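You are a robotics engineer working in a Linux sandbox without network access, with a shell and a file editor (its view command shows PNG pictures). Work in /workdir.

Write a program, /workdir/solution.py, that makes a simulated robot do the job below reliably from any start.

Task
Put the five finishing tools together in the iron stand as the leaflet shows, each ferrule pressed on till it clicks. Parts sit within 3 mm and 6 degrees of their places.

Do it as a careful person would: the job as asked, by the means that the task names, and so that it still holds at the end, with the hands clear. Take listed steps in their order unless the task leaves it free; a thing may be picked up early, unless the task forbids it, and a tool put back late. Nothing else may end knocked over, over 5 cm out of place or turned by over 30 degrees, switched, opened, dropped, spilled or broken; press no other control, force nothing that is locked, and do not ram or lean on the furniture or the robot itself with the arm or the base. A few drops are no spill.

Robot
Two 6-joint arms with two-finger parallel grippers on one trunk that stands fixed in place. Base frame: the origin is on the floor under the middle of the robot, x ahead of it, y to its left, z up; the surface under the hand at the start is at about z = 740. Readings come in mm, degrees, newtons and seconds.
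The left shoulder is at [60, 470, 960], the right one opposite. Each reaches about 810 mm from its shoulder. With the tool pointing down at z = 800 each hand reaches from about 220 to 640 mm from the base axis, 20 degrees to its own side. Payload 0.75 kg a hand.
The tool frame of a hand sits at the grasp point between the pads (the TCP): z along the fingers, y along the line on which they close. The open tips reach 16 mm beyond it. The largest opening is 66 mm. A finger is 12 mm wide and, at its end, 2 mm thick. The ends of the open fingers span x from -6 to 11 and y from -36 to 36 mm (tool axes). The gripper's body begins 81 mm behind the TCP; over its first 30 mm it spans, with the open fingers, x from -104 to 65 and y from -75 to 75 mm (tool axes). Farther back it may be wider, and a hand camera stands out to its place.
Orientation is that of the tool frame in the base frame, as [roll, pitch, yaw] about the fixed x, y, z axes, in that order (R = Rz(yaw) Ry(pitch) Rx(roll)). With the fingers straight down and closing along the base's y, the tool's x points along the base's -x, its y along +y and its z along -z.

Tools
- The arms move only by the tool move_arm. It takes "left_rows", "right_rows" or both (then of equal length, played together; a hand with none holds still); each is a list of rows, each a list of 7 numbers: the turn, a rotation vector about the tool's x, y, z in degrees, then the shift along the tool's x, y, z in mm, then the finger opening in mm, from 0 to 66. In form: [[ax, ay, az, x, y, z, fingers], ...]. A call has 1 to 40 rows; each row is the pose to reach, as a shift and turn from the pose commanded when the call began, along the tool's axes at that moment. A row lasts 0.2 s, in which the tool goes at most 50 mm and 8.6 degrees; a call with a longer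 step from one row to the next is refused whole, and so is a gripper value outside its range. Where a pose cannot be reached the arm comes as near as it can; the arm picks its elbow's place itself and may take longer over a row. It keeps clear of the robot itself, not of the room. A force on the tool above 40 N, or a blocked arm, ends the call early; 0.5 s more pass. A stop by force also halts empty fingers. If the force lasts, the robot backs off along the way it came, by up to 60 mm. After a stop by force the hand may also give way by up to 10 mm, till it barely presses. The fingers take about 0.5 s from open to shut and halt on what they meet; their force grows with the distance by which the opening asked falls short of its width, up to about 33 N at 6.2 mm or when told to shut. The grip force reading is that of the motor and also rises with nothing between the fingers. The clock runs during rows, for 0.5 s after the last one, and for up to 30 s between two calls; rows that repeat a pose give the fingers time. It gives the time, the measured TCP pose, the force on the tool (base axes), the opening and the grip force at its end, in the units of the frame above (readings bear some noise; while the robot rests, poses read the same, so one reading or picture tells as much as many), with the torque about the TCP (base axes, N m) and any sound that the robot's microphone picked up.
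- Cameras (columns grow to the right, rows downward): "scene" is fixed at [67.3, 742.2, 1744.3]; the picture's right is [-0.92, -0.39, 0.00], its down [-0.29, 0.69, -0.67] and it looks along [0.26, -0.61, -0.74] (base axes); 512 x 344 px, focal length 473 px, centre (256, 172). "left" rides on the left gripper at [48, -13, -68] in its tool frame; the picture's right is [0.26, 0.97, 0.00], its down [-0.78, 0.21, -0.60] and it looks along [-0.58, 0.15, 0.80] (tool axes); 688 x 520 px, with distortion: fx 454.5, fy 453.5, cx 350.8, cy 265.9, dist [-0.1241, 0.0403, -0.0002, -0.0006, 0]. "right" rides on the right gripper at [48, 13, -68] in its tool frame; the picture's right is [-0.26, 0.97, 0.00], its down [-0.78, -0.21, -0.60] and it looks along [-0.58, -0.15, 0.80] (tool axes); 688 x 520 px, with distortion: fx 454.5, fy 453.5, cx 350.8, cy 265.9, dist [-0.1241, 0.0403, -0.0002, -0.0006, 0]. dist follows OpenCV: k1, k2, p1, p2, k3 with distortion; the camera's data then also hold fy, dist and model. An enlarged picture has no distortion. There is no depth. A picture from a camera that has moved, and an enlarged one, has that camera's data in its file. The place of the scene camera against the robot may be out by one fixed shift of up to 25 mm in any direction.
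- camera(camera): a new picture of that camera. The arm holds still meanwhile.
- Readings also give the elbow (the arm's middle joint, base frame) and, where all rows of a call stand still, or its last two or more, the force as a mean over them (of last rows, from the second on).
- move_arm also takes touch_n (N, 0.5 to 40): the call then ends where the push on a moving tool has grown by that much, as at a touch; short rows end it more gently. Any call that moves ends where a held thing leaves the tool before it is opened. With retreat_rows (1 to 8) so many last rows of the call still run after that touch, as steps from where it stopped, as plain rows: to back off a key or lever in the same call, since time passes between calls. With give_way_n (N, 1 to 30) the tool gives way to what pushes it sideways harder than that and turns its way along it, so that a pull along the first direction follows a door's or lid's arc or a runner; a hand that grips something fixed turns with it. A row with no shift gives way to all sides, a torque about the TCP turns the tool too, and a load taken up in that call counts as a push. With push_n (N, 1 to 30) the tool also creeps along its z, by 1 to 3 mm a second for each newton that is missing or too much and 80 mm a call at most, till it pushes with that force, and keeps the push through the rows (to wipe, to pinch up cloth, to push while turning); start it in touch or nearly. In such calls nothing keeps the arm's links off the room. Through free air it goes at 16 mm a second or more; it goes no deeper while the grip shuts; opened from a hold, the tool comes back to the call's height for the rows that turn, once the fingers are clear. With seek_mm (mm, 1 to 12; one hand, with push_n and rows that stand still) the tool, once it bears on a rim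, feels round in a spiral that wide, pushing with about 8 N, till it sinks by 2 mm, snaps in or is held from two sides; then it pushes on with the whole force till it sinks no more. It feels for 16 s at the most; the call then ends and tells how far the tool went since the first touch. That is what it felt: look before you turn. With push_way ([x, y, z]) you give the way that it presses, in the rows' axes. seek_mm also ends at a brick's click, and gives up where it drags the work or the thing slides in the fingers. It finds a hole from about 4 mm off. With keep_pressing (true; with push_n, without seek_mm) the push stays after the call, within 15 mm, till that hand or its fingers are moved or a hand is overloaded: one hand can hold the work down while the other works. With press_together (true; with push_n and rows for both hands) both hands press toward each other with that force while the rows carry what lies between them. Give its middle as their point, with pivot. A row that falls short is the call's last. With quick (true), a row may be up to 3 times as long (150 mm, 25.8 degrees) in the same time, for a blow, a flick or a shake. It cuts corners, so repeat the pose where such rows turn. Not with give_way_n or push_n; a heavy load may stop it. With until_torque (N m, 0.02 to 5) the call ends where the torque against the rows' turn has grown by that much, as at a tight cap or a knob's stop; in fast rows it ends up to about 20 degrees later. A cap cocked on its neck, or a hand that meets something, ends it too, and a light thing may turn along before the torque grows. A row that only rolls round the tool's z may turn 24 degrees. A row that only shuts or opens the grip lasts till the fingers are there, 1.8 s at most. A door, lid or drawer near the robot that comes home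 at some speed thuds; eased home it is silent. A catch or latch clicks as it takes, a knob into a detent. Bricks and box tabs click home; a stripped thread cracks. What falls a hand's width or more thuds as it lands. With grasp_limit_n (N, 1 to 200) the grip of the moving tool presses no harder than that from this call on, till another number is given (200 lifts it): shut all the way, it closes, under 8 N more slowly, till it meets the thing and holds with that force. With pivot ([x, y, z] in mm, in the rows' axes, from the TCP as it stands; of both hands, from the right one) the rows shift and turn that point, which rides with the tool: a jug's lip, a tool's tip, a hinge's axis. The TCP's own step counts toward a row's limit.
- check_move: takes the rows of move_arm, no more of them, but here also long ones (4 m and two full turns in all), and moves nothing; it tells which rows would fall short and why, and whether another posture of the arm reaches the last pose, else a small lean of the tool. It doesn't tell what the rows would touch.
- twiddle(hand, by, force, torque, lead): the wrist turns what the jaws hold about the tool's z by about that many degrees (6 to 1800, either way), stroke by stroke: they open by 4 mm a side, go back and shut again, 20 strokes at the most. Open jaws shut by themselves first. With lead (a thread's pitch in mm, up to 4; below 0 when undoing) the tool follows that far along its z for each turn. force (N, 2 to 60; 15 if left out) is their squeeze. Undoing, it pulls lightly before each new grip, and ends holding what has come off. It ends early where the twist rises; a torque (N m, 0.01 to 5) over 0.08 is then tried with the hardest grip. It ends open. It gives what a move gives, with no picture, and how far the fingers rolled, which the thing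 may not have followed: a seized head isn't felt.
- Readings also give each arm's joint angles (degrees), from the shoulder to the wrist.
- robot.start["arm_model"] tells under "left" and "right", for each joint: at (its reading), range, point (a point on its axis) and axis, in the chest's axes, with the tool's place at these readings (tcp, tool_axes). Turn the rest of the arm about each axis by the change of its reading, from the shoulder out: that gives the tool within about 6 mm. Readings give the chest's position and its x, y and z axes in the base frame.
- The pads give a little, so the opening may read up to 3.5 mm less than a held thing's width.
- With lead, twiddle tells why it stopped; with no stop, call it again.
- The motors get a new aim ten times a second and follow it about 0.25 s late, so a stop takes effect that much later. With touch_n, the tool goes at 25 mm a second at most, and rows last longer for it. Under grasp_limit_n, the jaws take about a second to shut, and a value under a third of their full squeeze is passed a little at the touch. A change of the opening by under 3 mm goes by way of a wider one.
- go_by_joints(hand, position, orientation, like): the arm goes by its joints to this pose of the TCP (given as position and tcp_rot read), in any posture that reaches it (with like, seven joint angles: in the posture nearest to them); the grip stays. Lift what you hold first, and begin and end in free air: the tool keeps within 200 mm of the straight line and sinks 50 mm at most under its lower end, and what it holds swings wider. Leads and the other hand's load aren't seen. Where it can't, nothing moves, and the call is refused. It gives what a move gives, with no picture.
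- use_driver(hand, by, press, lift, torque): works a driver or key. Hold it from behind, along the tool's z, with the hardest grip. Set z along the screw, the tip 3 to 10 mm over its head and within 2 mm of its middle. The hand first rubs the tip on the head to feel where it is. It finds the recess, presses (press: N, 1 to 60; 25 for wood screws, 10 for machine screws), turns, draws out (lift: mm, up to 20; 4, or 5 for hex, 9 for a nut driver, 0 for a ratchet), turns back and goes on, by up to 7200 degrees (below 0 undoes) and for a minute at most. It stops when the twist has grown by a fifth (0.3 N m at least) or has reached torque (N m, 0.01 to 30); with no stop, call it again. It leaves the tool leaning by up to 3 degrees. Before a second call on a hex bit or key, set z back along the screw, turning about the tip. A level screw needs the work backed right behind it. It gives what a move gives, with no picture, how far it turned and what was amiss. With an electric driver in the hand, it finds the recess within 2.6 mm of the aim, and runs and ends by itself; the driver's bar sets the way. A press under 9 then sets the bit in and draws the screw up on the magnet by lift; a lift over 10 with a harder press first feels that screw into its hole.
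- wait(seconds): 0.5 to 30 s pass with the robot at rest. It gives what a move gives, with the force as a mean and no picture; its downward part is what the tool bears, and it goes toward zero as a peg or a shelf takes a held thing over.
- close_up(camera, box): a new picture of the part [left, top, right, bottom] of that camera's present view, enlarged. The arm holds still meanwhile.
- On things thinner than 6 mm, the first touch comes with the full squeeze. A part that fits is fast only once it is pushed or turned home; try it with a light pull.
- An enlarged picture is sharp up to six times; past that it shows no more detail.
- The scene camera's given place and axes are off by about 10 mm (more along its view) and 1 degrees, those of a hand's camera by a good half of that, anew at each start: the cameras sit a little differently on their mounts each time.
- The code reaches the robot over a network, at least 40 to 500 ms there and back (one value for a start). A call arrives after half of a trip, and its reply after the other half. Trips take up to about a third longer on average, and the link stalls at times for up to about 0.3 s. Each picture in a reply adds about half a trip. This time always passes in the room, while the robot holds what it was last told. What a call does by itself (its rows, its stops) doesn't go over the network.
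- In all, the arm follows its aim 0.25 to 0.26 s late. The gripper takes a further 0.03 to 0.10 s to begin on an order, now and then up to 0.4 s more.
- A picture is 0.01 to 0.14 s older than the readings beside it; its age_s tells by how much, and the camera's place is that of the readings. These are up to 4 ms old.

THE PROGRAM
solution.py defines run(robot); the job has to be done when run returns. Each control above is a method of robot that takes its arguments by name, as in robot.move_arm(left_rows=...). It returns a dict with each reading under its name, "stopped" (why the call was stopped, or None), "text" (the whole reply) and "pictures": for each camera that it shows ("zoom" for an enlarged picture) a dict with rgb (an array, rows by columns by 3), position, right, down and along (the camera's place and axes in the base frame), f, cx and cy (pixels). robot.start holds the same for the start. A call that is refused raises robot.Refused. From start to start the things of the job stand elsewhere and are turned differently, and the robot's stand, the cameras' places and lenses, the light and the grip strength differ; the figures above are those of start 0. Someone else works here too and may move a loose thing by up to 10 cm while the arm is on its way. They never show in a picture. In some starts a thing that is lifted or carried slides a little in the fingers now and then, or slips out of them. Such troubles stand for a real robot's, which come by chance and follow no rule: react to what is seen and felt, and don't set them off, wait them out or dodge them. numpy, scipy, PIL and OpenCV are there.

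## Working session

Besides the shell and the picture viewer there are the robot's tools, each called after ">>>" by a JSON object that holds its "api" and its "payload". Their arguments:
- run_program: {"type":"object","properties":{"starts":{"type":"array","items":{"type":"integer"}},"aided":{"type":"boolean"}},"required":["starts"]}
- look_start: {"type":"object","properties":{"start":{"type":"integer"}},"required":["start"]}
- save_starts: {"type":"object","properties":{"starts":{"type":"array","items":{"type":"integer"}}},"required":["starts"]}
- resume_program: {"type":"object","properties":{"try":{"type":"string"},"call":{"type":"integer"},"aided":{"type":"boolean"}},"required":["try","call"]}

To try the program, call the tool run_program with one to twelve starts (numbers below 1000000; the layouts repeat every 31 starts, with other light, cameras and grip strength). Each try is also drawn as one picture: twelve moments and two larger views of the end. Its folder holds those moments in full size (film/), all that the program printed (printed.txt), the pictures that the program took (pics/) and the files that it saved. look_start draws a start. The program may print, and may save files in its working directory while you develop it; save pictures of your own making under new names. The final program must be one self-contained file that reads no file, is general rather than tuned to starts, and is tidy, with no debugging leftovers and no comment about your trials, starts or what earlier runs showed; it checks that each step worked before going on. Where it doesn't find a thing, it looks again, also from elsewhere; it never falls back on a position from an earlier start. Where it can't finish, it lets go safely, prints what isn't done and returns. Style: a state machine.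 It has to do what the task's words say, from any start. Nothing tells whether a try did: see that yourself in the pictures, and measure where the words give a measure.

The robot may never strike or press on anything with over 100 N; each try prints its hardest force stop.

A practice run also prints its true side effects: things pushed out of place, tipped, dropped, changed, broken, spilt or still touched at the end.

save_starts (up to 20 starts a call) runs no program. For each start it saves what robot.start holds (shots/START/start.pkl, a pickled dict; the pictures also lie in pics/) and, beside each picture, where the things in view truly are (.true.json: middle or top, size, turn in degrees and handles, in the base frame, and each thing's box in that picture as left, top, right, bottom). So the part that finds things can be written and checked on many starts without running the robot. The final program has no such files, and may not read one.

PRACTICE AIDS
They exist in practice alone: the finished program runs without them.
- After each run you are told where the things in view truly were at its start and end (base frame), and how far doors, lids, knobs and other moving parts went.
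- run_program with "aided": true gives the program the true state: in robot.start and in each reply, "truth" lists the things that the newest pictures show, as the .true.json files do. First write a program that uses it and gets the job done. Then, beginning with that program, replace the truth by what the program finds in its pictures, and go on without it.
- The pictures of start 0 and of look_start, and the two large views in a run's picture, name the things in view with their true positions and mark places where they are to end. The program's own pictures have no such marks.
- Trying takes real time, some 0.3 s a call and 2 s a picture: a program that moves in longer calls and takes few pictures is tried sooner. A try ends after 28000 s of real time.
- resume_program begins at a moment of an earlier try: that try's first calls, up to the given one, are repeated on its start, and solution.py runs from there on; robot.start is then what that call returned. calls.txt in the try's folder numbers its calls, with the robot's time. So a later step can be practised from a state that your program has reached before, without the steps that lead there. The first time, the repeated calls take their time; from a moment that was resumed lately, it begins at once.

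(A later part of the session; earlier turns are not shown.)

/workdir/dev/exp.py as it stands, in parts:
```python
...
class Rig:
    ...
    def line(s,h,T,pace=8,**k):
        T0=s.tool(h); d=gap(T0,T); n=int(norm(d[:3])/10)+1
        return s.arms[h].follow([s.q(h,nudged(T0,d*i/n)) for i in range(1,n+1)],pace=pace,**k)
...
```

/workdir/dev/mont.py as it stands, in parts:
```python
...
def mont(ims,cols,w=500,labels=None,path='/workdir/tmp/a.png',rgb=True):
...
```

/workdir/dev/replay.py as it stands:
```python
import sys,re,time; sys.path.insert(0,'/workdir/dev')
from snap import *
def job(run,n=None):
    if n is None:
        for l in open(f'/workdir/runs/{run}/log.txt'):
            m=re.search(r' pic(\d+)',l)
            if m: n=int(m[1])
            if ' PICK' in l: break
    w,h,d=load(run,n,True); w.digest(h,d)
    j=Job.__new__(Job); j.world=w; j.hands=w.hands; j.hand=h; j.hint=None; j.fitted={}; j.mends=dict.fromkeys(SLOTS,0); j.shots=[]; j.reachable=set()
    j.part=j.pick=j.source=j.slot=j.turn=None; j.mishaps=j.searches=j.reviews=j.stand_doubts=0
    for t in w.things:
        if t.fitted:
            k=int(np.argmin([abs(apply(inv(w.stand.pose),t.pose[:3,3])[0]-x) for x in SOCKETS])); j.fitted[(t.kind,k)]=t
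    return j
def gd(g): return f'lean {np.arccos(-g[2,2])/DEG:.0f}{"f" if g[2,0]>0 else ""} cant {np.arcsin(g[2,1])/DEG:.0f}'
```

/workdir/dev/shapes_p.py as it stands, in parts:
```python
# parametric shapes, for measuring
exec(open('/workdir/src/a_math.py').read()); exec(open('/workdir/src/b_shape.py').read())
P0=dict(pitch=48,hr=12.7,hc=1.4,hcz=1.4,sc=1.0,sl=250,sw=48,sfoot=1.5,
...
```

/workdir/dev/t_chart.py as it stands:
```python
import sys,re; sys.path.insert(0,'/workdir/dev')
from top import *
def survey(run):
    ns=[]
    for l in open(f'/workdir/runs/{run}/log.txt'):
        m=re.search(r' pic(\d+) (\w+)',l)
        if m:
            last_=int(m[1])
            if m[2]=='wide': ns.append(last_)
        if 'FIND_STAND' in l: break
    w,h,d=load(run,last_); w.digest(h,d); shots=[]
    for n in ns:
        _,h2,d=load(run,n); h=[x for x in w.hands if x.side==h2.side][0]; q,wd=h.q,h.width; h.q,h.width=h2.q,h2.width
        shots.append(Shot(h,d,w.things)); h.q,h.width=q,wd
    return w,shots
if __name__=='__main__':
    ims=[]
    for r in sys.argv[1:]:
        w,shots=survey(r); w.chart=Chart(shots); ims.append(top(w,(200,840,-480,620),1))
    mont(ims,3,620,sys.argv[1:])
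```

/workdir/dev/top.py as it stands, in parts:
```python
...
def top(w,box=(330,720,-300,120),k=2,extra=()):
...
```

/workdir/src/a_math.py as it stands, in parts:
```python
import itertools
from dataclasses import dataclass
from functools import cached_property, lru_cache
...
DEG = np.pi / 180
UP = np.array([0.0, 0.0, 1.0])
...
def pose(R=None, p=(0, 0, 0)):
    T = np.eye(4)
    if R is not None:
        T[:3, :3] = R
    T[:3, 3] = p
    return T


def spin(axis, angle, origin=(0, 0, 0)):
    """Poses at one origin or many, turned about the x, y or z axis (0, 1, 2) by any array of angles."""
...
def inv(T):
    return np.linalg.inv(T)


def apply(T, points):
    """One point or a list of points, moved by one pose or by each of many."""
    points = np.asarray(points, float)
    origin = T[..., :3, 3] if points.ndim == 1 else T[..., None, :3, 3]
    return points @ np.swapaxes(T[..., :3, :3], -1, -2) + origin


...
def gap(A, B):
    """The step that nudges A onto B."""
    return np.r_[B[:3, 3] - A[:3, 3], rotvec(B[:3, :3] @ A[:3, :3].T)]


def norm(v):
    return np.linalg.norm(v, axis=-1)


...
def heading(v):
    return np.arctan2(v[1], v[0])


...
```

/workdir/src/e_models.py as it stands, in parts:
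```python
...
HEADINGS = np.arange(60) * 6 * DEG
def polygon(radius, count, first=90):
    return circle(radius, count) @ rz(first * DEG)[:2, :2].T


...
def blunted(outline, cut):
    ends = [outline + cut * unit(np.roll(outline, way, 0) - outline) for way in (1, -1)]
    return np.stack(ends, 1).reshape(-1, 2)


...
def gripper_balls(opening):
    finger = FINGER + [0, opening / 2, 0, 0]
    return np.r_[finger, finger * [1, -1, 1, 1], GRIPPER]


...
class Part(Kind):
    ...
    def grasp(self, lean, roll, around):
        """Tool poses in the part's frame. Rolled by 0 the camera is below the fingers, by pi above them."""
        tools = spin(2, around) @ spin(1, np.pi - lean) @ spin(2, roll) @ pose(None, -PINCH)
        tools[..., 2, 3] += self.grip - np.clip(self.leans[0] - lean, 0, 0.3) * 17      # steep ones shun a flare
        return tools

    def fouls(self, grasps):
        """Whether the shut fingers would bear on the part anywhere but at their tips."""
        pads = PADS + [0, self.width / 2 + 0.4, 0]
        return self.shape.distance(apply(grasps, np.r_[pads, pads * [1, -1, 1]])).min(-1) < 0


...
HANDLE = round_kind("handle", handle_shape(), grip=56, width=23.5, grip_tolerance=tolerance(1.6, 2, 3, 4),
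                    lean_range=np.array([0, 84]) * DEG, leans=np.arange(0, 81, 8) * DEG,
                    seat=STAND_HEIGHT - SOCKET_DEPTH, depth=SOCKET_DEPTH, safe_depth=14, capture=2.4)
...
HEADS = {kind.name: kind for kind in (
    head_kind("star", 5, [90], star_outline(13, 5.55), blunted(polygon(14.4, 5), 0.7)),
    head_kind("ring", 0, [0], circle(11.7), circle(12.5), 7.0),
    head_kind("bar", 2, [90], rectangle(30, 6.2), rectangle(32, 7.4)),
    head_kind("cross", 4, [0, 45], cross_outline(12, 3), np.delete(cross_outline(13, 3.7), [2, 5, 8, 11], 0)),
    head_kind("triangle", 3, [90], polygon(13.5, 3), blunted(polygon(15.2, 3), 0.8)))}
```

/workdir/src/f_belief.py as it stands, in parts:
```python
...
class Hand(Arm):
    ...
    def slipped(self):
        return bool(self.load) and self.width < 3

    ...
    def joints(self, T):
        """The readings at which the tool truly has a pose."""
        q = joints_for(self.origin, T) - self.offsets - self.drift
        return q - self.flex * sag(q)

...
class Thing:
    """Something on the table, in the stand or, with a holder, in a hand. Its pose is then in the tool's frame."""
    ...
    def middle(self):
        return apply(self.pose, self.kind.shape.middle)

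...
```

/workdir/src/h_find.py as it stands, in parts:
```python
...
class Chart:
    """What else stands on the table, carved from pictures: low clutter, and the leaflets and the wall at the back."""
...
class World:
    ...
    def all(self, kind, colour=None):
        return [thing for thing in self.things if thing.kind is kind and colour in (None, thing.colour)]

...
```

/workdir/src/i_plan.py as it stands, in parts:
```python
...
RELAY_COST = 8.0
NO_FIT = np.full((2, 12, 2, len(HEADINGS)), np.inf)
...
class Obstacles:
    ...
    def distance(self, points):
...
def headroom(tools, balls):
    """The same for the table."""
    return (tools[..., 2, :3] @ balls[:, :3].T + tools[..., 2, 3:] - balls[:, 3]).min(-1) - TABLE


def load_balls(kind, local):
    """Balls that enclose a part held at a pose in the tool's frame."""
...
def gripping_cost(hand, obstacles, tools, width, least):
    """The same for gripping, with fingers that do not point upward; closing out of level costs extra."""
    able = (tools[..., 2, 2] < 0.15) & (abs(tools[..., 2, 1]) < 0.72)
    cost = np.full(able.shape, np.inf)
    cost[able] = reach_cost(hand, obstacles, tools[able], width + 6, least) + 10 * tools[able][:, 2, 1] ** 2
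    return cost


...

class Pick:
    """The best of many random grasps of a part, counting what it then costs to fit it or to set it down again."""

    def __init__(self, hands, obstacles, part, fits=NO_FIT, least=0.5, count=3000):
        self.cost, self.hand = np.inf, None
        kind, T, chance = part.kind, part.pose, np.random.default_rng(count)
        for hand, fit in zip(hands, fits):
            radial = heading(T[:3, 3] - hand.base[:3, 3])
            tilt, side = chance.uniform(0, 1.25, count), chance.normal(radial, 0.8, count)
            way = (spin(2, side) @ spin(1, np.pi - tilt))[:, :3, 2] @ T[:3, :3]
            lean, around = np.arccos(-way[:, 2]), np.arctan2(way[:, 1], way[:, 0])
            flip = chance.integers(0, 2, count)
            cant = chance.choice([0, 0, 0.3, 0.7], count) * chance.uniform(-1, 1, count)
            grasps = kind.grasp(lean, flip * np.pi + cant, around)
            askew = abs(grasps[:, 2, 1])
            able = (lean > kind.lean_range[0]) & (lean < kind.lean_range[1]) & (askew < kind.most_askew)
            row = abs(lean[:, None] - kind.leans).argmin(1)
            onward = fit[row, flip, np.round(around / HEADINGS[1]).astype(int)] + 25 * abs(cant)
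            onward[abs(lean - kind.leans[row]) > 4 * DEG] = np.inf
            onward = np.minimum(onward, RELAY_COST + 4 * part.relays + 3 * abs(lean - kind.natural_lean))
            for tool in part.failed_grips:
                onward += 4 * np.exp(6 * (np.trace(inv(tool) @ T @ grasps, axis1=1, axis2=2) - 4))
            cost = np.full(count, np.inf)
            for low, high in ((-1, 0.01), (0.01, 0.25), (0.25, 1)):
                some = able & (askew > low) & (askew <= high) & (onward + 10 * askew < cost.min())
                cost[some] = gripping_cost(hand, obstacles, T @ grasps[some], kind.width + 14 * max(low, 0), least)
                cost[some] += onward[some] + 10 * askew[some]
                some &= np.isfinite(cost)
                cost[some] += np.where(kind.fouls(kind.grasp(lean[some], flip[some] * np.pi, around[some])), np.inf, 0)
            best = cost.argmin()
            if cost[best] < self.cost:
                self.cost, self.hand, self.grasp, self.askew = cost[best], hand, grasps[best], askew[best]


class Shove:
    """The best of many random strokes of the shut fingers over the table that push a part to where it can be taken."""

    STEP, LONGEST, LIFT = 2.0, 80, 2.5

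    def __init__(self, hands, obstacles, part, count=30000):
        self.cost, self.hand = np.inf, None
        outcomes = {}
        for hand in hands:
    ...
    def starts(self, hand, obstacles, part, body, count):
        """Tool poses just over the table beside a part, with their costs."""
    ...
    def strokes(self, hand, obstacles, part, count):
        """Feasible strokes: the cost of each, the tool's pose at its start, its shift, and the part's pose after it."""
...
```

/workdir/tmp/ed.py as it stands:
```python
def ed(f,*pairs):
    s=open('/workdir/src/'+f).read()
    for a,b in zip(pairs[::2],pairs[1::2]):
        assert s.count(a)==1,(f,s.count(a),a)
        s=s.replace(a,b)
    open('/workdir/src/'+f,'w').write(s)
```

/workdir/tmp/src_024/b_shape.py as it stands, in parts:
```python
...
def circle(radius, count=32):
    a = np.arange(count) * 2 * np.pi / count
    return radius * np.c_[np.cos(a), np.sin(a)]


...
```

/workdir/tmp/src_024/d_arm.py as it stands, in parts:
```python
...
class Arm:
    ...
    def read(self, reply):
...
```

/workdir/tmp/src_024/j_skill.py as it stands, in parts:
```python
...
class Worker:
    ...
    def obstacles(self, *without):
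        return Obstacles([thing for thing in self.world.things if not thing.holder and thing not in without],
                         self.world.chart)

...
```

View /workdir/tmp/a.png

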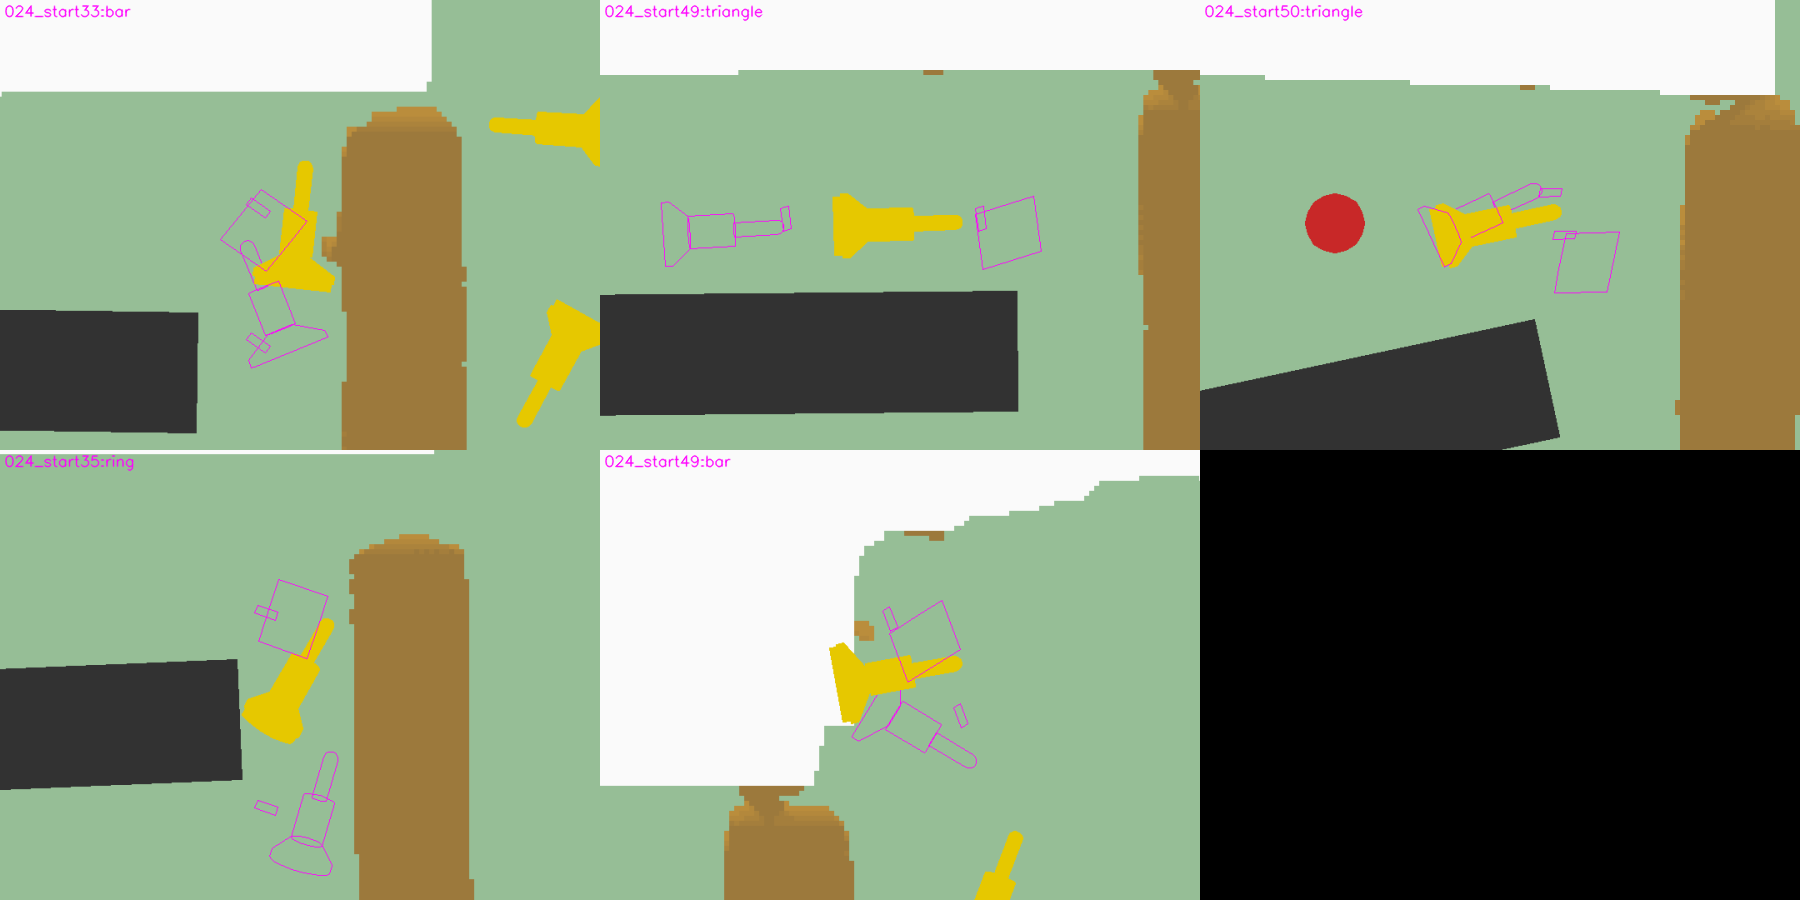

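```bash
cd /workdir; export OMP_NUM_THREADS=1; cat > tmp/d.py <<'E'
import sys,time,inspect; sys.path.insert(0,'/workdir/dev')
from replay import *; from top import top
from t_chart import survey
for a in sys.argv[1:]:
    run,name=a.split(':'); j=job(run); w,shots=survey(run); j.world.chart=Chart(shots)
    part=[t for t in j.world.things if t.name==name][0]; ob=j.obstacles(part); g=apply(part.pose,29*UP); print(a,g,'axis',heading(part.pose[:3,2])/DEG, [t.middle[:2].round() for t in j.world.all(HANDLE)])
    for dx in (-10,0,10,20):
      for dy in (0,-30):
        row=[]
        for th in range(-90,91,15):
            T=spin(2,th*DEG,g+[dx,dy,0])@pose(None,-g)@part.pose; row.append(Pick(j.hands,ob,Thing(part.kind,T),count=4000).cost)
        print(dx,dy,' '.join(f'{c:4.0f}' for c in row))
    for least in (-1,-2,-3,-5,-8):
        p=Pick(j.hands,ob,part,least=least,count=15000)
        if p.hand:
            T=part.pose@p.grasp; B=gripper_balls(19+14*p.askew); d=ob.distance(apply(T,B[:,:3]))-B[:,3]; i=np.argsort(d)[:3]
            print(least,p.cost,gd(p.grasp),'tilt',np.arccos(-T[2,2])/DEG,p.hand.joints(T)/DEG,B[i],d[i]); break
E
python tmp/d.py 024_start49:triangle 024_start50:triangle
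```

```text
024_start49:triangle [560.06 -38.93 746.12] axis 91.73119875307103 [array([ 433.00,  139.00]), array([ 482.00,  210.00]), array([ 374.00,   30.00]), array([ 612.00,  300.00]), array([ 406.00,  248.00])]
-10 0  inf  inf  inf  inf  inf  inf  inf  inf  inf  inf  inf  inf  inf
-10 -30   13   22   23  inf  inf  inf  inf  inf  inf  inf   24   18   14
0 0   13   14   17   21  inf  inf  inf  inf  inf  inf   20   18   13
0 -30   11   12   15   17   21  inf  inf  inf  inf   17   14   11   11
10 0   12   12   12   13   16   19   18   18  inf  inf   18   15   12
10 -30   10   10   11   11   12   12   12   13   15   15   11   11   10
20 0   12   11   11   11   12   13   15   15   16   17   15   15   13
20 -30   10   10   10   10   10   11   11   12   12   12   11   12   11
-8 487.0882174197164 lean 117 cant 0 tilt 31.37296828637663 [ 32.95  68.80  37.35  29.38  58.12 -71.16] [[  5.85  26.39 -18.00   1.70]
 [ 16.99  29.97 -26.00   2.10]
 [ -3.71  26.39 -18.00   1.70]] [-6.55 -6.04 -1.59]
024_start50:triangle [615.45 -42.37 746.47] axis 102.22701905113198 [array([ 616.00,   20.00]), array([ 661.00,  310.00]), array([ 407.00,  249.00]), array([ 325.00,  318.00]), array([ 308.00,  166.00])]
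-10 0  inf  inf  inf  inf  inf  inf  inf  inf  inf  inf  inf  inf   22
-10 -30   18   16   12   12   13   15   15   14   15   15   15   15   16
0 0   18   23  inf  inf  inf  inf  inf  inf  inf  inf  inf  inf  inf
0 -30   16   15   12   12   14   17   17   15   17   17   17   16   15
10 0  inf  inf  inf  inf  inf  inf  inf  inf  inf  inf  inf  inf  inf
10 -30   15   15   13   14   15   19   19   17   19   21   19   18   17
20 0  inf  inf  inf  inf  inf  inf  inf  inf  inf  inf  inf  inf  inf
20 -30  inf   15   19   16   18  inf   22   21  inf  inf  inf  inf  inf
```

```bash
cd /workdir; export OMP_NUM_THREADS=1; cat > tmp/d.py <<'E'
import sys,time,inspect; sys.path.insert(0,'/workdir/dev')
from replay import *; from top import top
from t_chart import survey
ims=[]
for a in sys.argv[1:]:
    run,name=a.split(':'); j=job(run); w,shots=survey(run); j.world.chart=Chart(shots)
    part=[t for t in j.world.things if t.name==name][0]; ob=j.obstacles(part); S=Shove.__new__(Shove); h=j.hands[1]
    body=load_balls(part.kind,np.eye(4)); tools,c=S.starts(h,ob,part,body,30000); print(a,len(tools))
    x,y=part.middle[:2]; im=top(j.world,(x-90,x+90,y-120,y+120),4); px=lambda p:(int((y+120-p[1])*4),int((x+90-p[0])*4))
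    R=list(S.strokes(h,ob,part,30000)); print(len(R))
    for c,t,s,T in R:
        if norm(s)>17: p=apply(t,[3.8,0,15.8]); cv2.line(im,px(p),px(p+s),(0,0,255),1)
    for t in tools: cv2.circle(im,px(apply(t,[3.8,0,15.8])),2,(255,0,0),-1)
    M=np.array([[*(apply(T,29*UP)-apply(part.pose,29*UP))[:2],gap(part.pose,T)[5]/DEG] for c,t,s,T in R]); print(M.min(0),M.max(0))
    ims.append(im)
mont(ims,2,900,sys.argv[1:])
E
python tmp/d.py 024_start49:triangle 024_start50:triangle
```

```text
024_start49:triangle 434
1399
[-15.41  -5.11 -17.91] [  2.14  71.33  16.99]
024_start50:triangle 60
266
[-11.04  -0.95 -17.71] [ 10.17  23.87  34.28]
```

View /workdir/tmp/a.png

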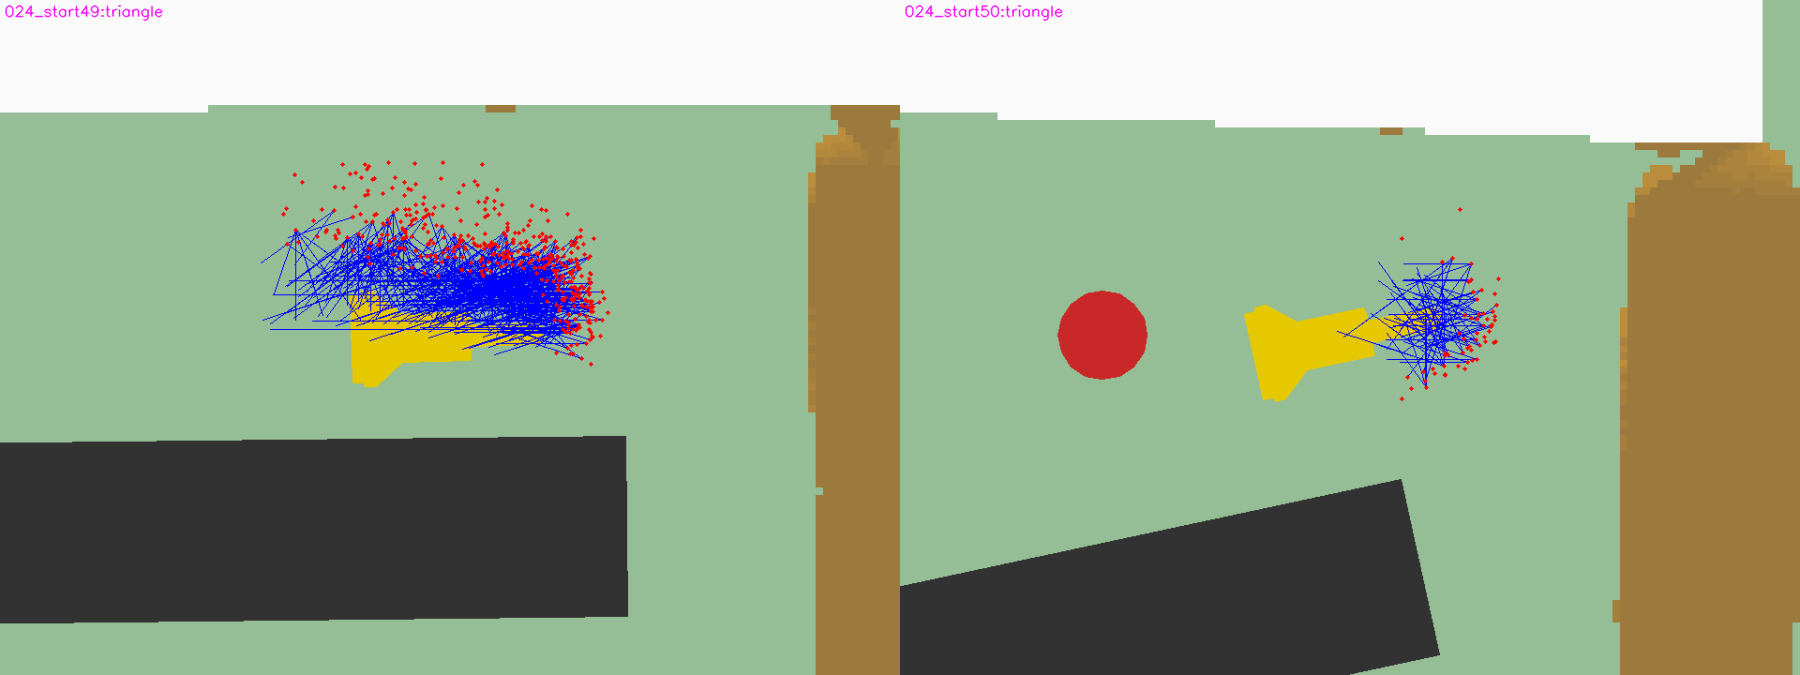

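```bash
cd /workdir; export OMP_NUM_THREADS=1; grep -h " width" runs/024*/log.txt | awk '{print $NF}' | sort -n | uniq -c | awk '{printf "%s:%s ",$2,$1}'; echo; python - <<'E'
import sys; sys.path.insert(0,'tmp')
from ed import ed
s=open('src/i_plan.py').read()
a=s.index("class Pick:"); b=s.index("class Shove:")
s=s[:a]+'''class Pick:
    """The best of many random grasps of a part, counting what it then costs to fit it or to set it down again."""

    def __init__(self, hands, obstacles, part, fits=NO_FIT, least=0.5, count=3000):
        self.cost, self.hand = np.inf, None
        relay_cost = RELAY_COST + 4 * part.relays
        for hand, fit in zip(hands, fits):
            self.search(hand, obstacles, part, part.kind, fit, relay_cost, least, count)
        for hand, fit in zip(hands, NO_FIT):
            if part.kind.name in HEADS and self.cost > relay_cost + 6:
                self.search(hand, obstacles, part, TANGS[part.kind.name], fit, relay_cost + 5, least, count)

    def search(self, hand, obstacles, part, kind, fit, relay_cost, least, count):
        T, chance = part.pose, np.random.default_rng(count)
        radial = heading(T[:3, 3] - hand.base[:3, 3])
        tilt, side = chance.uniform(0, 1.25, count), chance.normal(radial, 0.8, count)
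        way = (spin(2, side) @ spin(1, np.pi - tilt))[:, :3, 2] @ T[:3, :3]
        lean, around = np.arccos(-way[:, 2]), np.arctan2(way[:, 1], way[:, 0])
        flip = chance.integers(0, 2, count)
        cant = chance.choice([0, 0, 0.3, 0.7], count) * chance.uniform(-1, 1, count)
        grasps = kind.grasp(lean, flip * np.pi + cant, around)
        askew = abs(grasps[:, 2, 1])
        able = (lean > kind.lean_range[0]) & (lean < kind.lean_range[1]) & (askew < kind.most_askew)
        row = abs(lean[:, None] - kind.leans).argmin(1)
        onward = fit[row, flip, np.round(around / HEADINGS[1]).astype(int)] + 25 * abs(cant)
        onward[abs(lean - kind.leans[row]) > 4 * DEG] = np.inf
        onward = np.minimum(onward, relay_cost + 3 * abs(lean - kind.natural_lean)) + 10 * askew
        for tool in part.failed_grips:
            onward += 4 * np.exp(6 * (np.trace(inv(tool) @ T @ grasps, axis1=1, axis2=2) - 4))
        for low, high in ((-1, 0.01), (0.01, 0.25), (0.25, 1)):
            some = np.flatnonzero(able & (askew > low) & (askew <= high) & (onward < self.cost))
            width = kind.width + 14 * max(low, 0)
            costs = gripping_cost(hand, obstacles, T @ grasps[some], width, least) + onward[some]
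            for cost, k in sorted(zip(costs, some)):
                if cost < self.cost and not kind.fouls(kind.grasp(lean[k], flip[k] * np.pi, around[k])):
                    self.cost, self.hand, self.grasp, self.width = cost, hand, grasps[k], kind.width


'''+s[b:]
open('src/i_plan.py','w').write(s)
ed('e_models.py','''blunted(polygon(15.2, 3), 0.8)))}
''','''blunted(polygon(15.2, 3), 0.8)))}
TANGS = {name: replace(kind, grip=10.5, width=5.9) for name, kind in HEADS.items()}     # held so, only to move them
''')
ed('a_math.py','import dataclass','import dataclass, replace')
ed('f_belief.py','self.width < 3','self.width < 1.8')
E
cat > tmp/d.py <<'E'
import sys,time,inspect; sys.path.insert(0,'/workdir/dev')
from replay import *; from top import top
from t_chart import survey
for a in sys.argv[1:]:
    run,name=a.split(':'); j=job(run); w,shots=survey(run); j.world.chart=Chart(shots)
    part=[t for t in j.world.things if t.name==name][0]
    for tag,ob in (('all',j.obstacles(part)),('no handles',j.obstacles(part,*j.world.all(HANDLE)))):
      for least in (0.5,-1,-2,-3,-5,-8):
        t=time.time(); p=Pick(j.hands,ob,part,least=least,count=15000)
        if p.hand:
            T=part.pose@p.grasp; B=gripper_balls(p.width+6); d=ob.distance(apply(T,B[:,:3]))-B[:,3]; i=np.argsort(d)[:1]
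            print(a,tag,least,f'{p.cost:.1f} {time.time()-t:.1f}s',p.width,gd(p.grasp),'tilt %.0f'%(np.arccos(-T[2,2])/DEG),p.hand.joints(T)/DEG,B[i],d[i],'low %.1f'%headroom(T,gripper_balls(p.width))); break
E
python tmp/d.py 024_start49:triangle 024_start50:triangle 024_start33:bar 024_start35:ring 024_start49:bar 024_start58:cross
```

```text
11.1:2 11.2:1 11.3:5 11.4:9 11.5:12 11.6:14 11.7:3 11.8:3 17.5:1 17.7:3 17.8:4 17.9:4 18.0:6 18.1:7 18.2:5 18.3:8 18.4:5 18.5:3 18.6:2 22.0:2 22.1:3 22.2:6 22.3:12 22.4:13 22.5:8 22.6:6 22.7:2 22.9:1 
024_start49:triangle all 0.5 25.6 0.7s 5.9 lean 113 cant -11 tilt 27 [ 32.28  68.91  35.90  25.29  62.60 -80.61] [[  5.94  26.42 -26.00   2.10]] [ 0.95] low -0.8
024_start49:triangle no handles 0.5 25.6 0.6s 5.9 lean 113 cant -11 tilt 27 [ 32.28  68.91  35.90  25.29  62.60 -80.61] [[  5.94  26.42 -26.00   2.10]] [ 0.95] low -0.8
024_start50:triangle all 0.5 21.4 0.3s 5.9 lean 103f cant 0 tilt 34 [  35.90   67.96   41.25    7.59   35.24  104.04] [[ 16.99 -26.42 -26.00   2.10]] [ 3.90] low -0.9
024_start50:triangle no handles 0.5 21.4 0.3s 5.9 lean 103f cant 0 tilt 34 [  35.90   67.96   41.25    7.59   35.24  104.04] [[ 16.99 -26.42 -26.00   2.10]] [ 3.90] low -0.9
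024_start33:bar all -1 25.5 1.0s 5.9 lean 67f cant -6 tilt 25 [ 39.42  67.49  37.96 -24.15  67.29  61.19] [[ 13.85 -19.25 -10.00   1.30]] [-0.30] low 0.4
024_start33:bar no handles -1 25.5 1.0s 5.9 lean 67f cant -6 tilt 25 [ 39.42  67.49  37.96 -24.15  67.29  61.19] [[ 13.85 -19.25 -10.00   1.30]] [-0.30] low 0.4
024_start35:ring all -1 21.5 0.8s 13 lean 69 cant 35 tilt 17 [ 42.95  67.10  36.11   0.32  61.23 -63.06] [[ 15.42  26.39 -18.00   1.70]] [ 0.46] low 2.8
024_start35:ring no handles -1 21.5 0.8s 13 lean 69 cant 35 tilt 17 [ 42.95  67.10  36.11   0.32  61.23 -63.06] [[ 15.42  26.39 -18.00   1.70]] [ 0.46] low 2.8
024_start49:bar all 0.5 14.4 1.1s 13 lean 111 cant 0 tilt 27 [ 18.07  65.36  43.03  21.95  52.44 -95.93] [[-23.37 -38.93 -46.00   3.10]] [ 3.69] low -0.8
024_start49:bar no handles 0.5 14.4 0.7s 13 lean 111 cant 0 tilt 27 [ 18.07  65.36  43.03  21.95  52.44 -95.93] [[-23.37 -38.93 -46.00   3.10]] [ 3.69] low -0.8
024_start58:cross all 0.5 9.6 0.5s 13 lean 86f cant 0 tilt 19 [ -29.90   64.03   43.41    0.35   52.16 -125.58] [[-23.37  38.93 -46.00   3.10]] [ 15.20] low 2.8
024_start58:cross no handles 0.5 9.6 0.5s 13 lean 86f cant 0 tilt 19 [ -29.90   64.03   43.41    0.35   52.16 -125.58] [[-23.37  38.93 -46.00   3.10]] [ 15.20] low 2.8
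```

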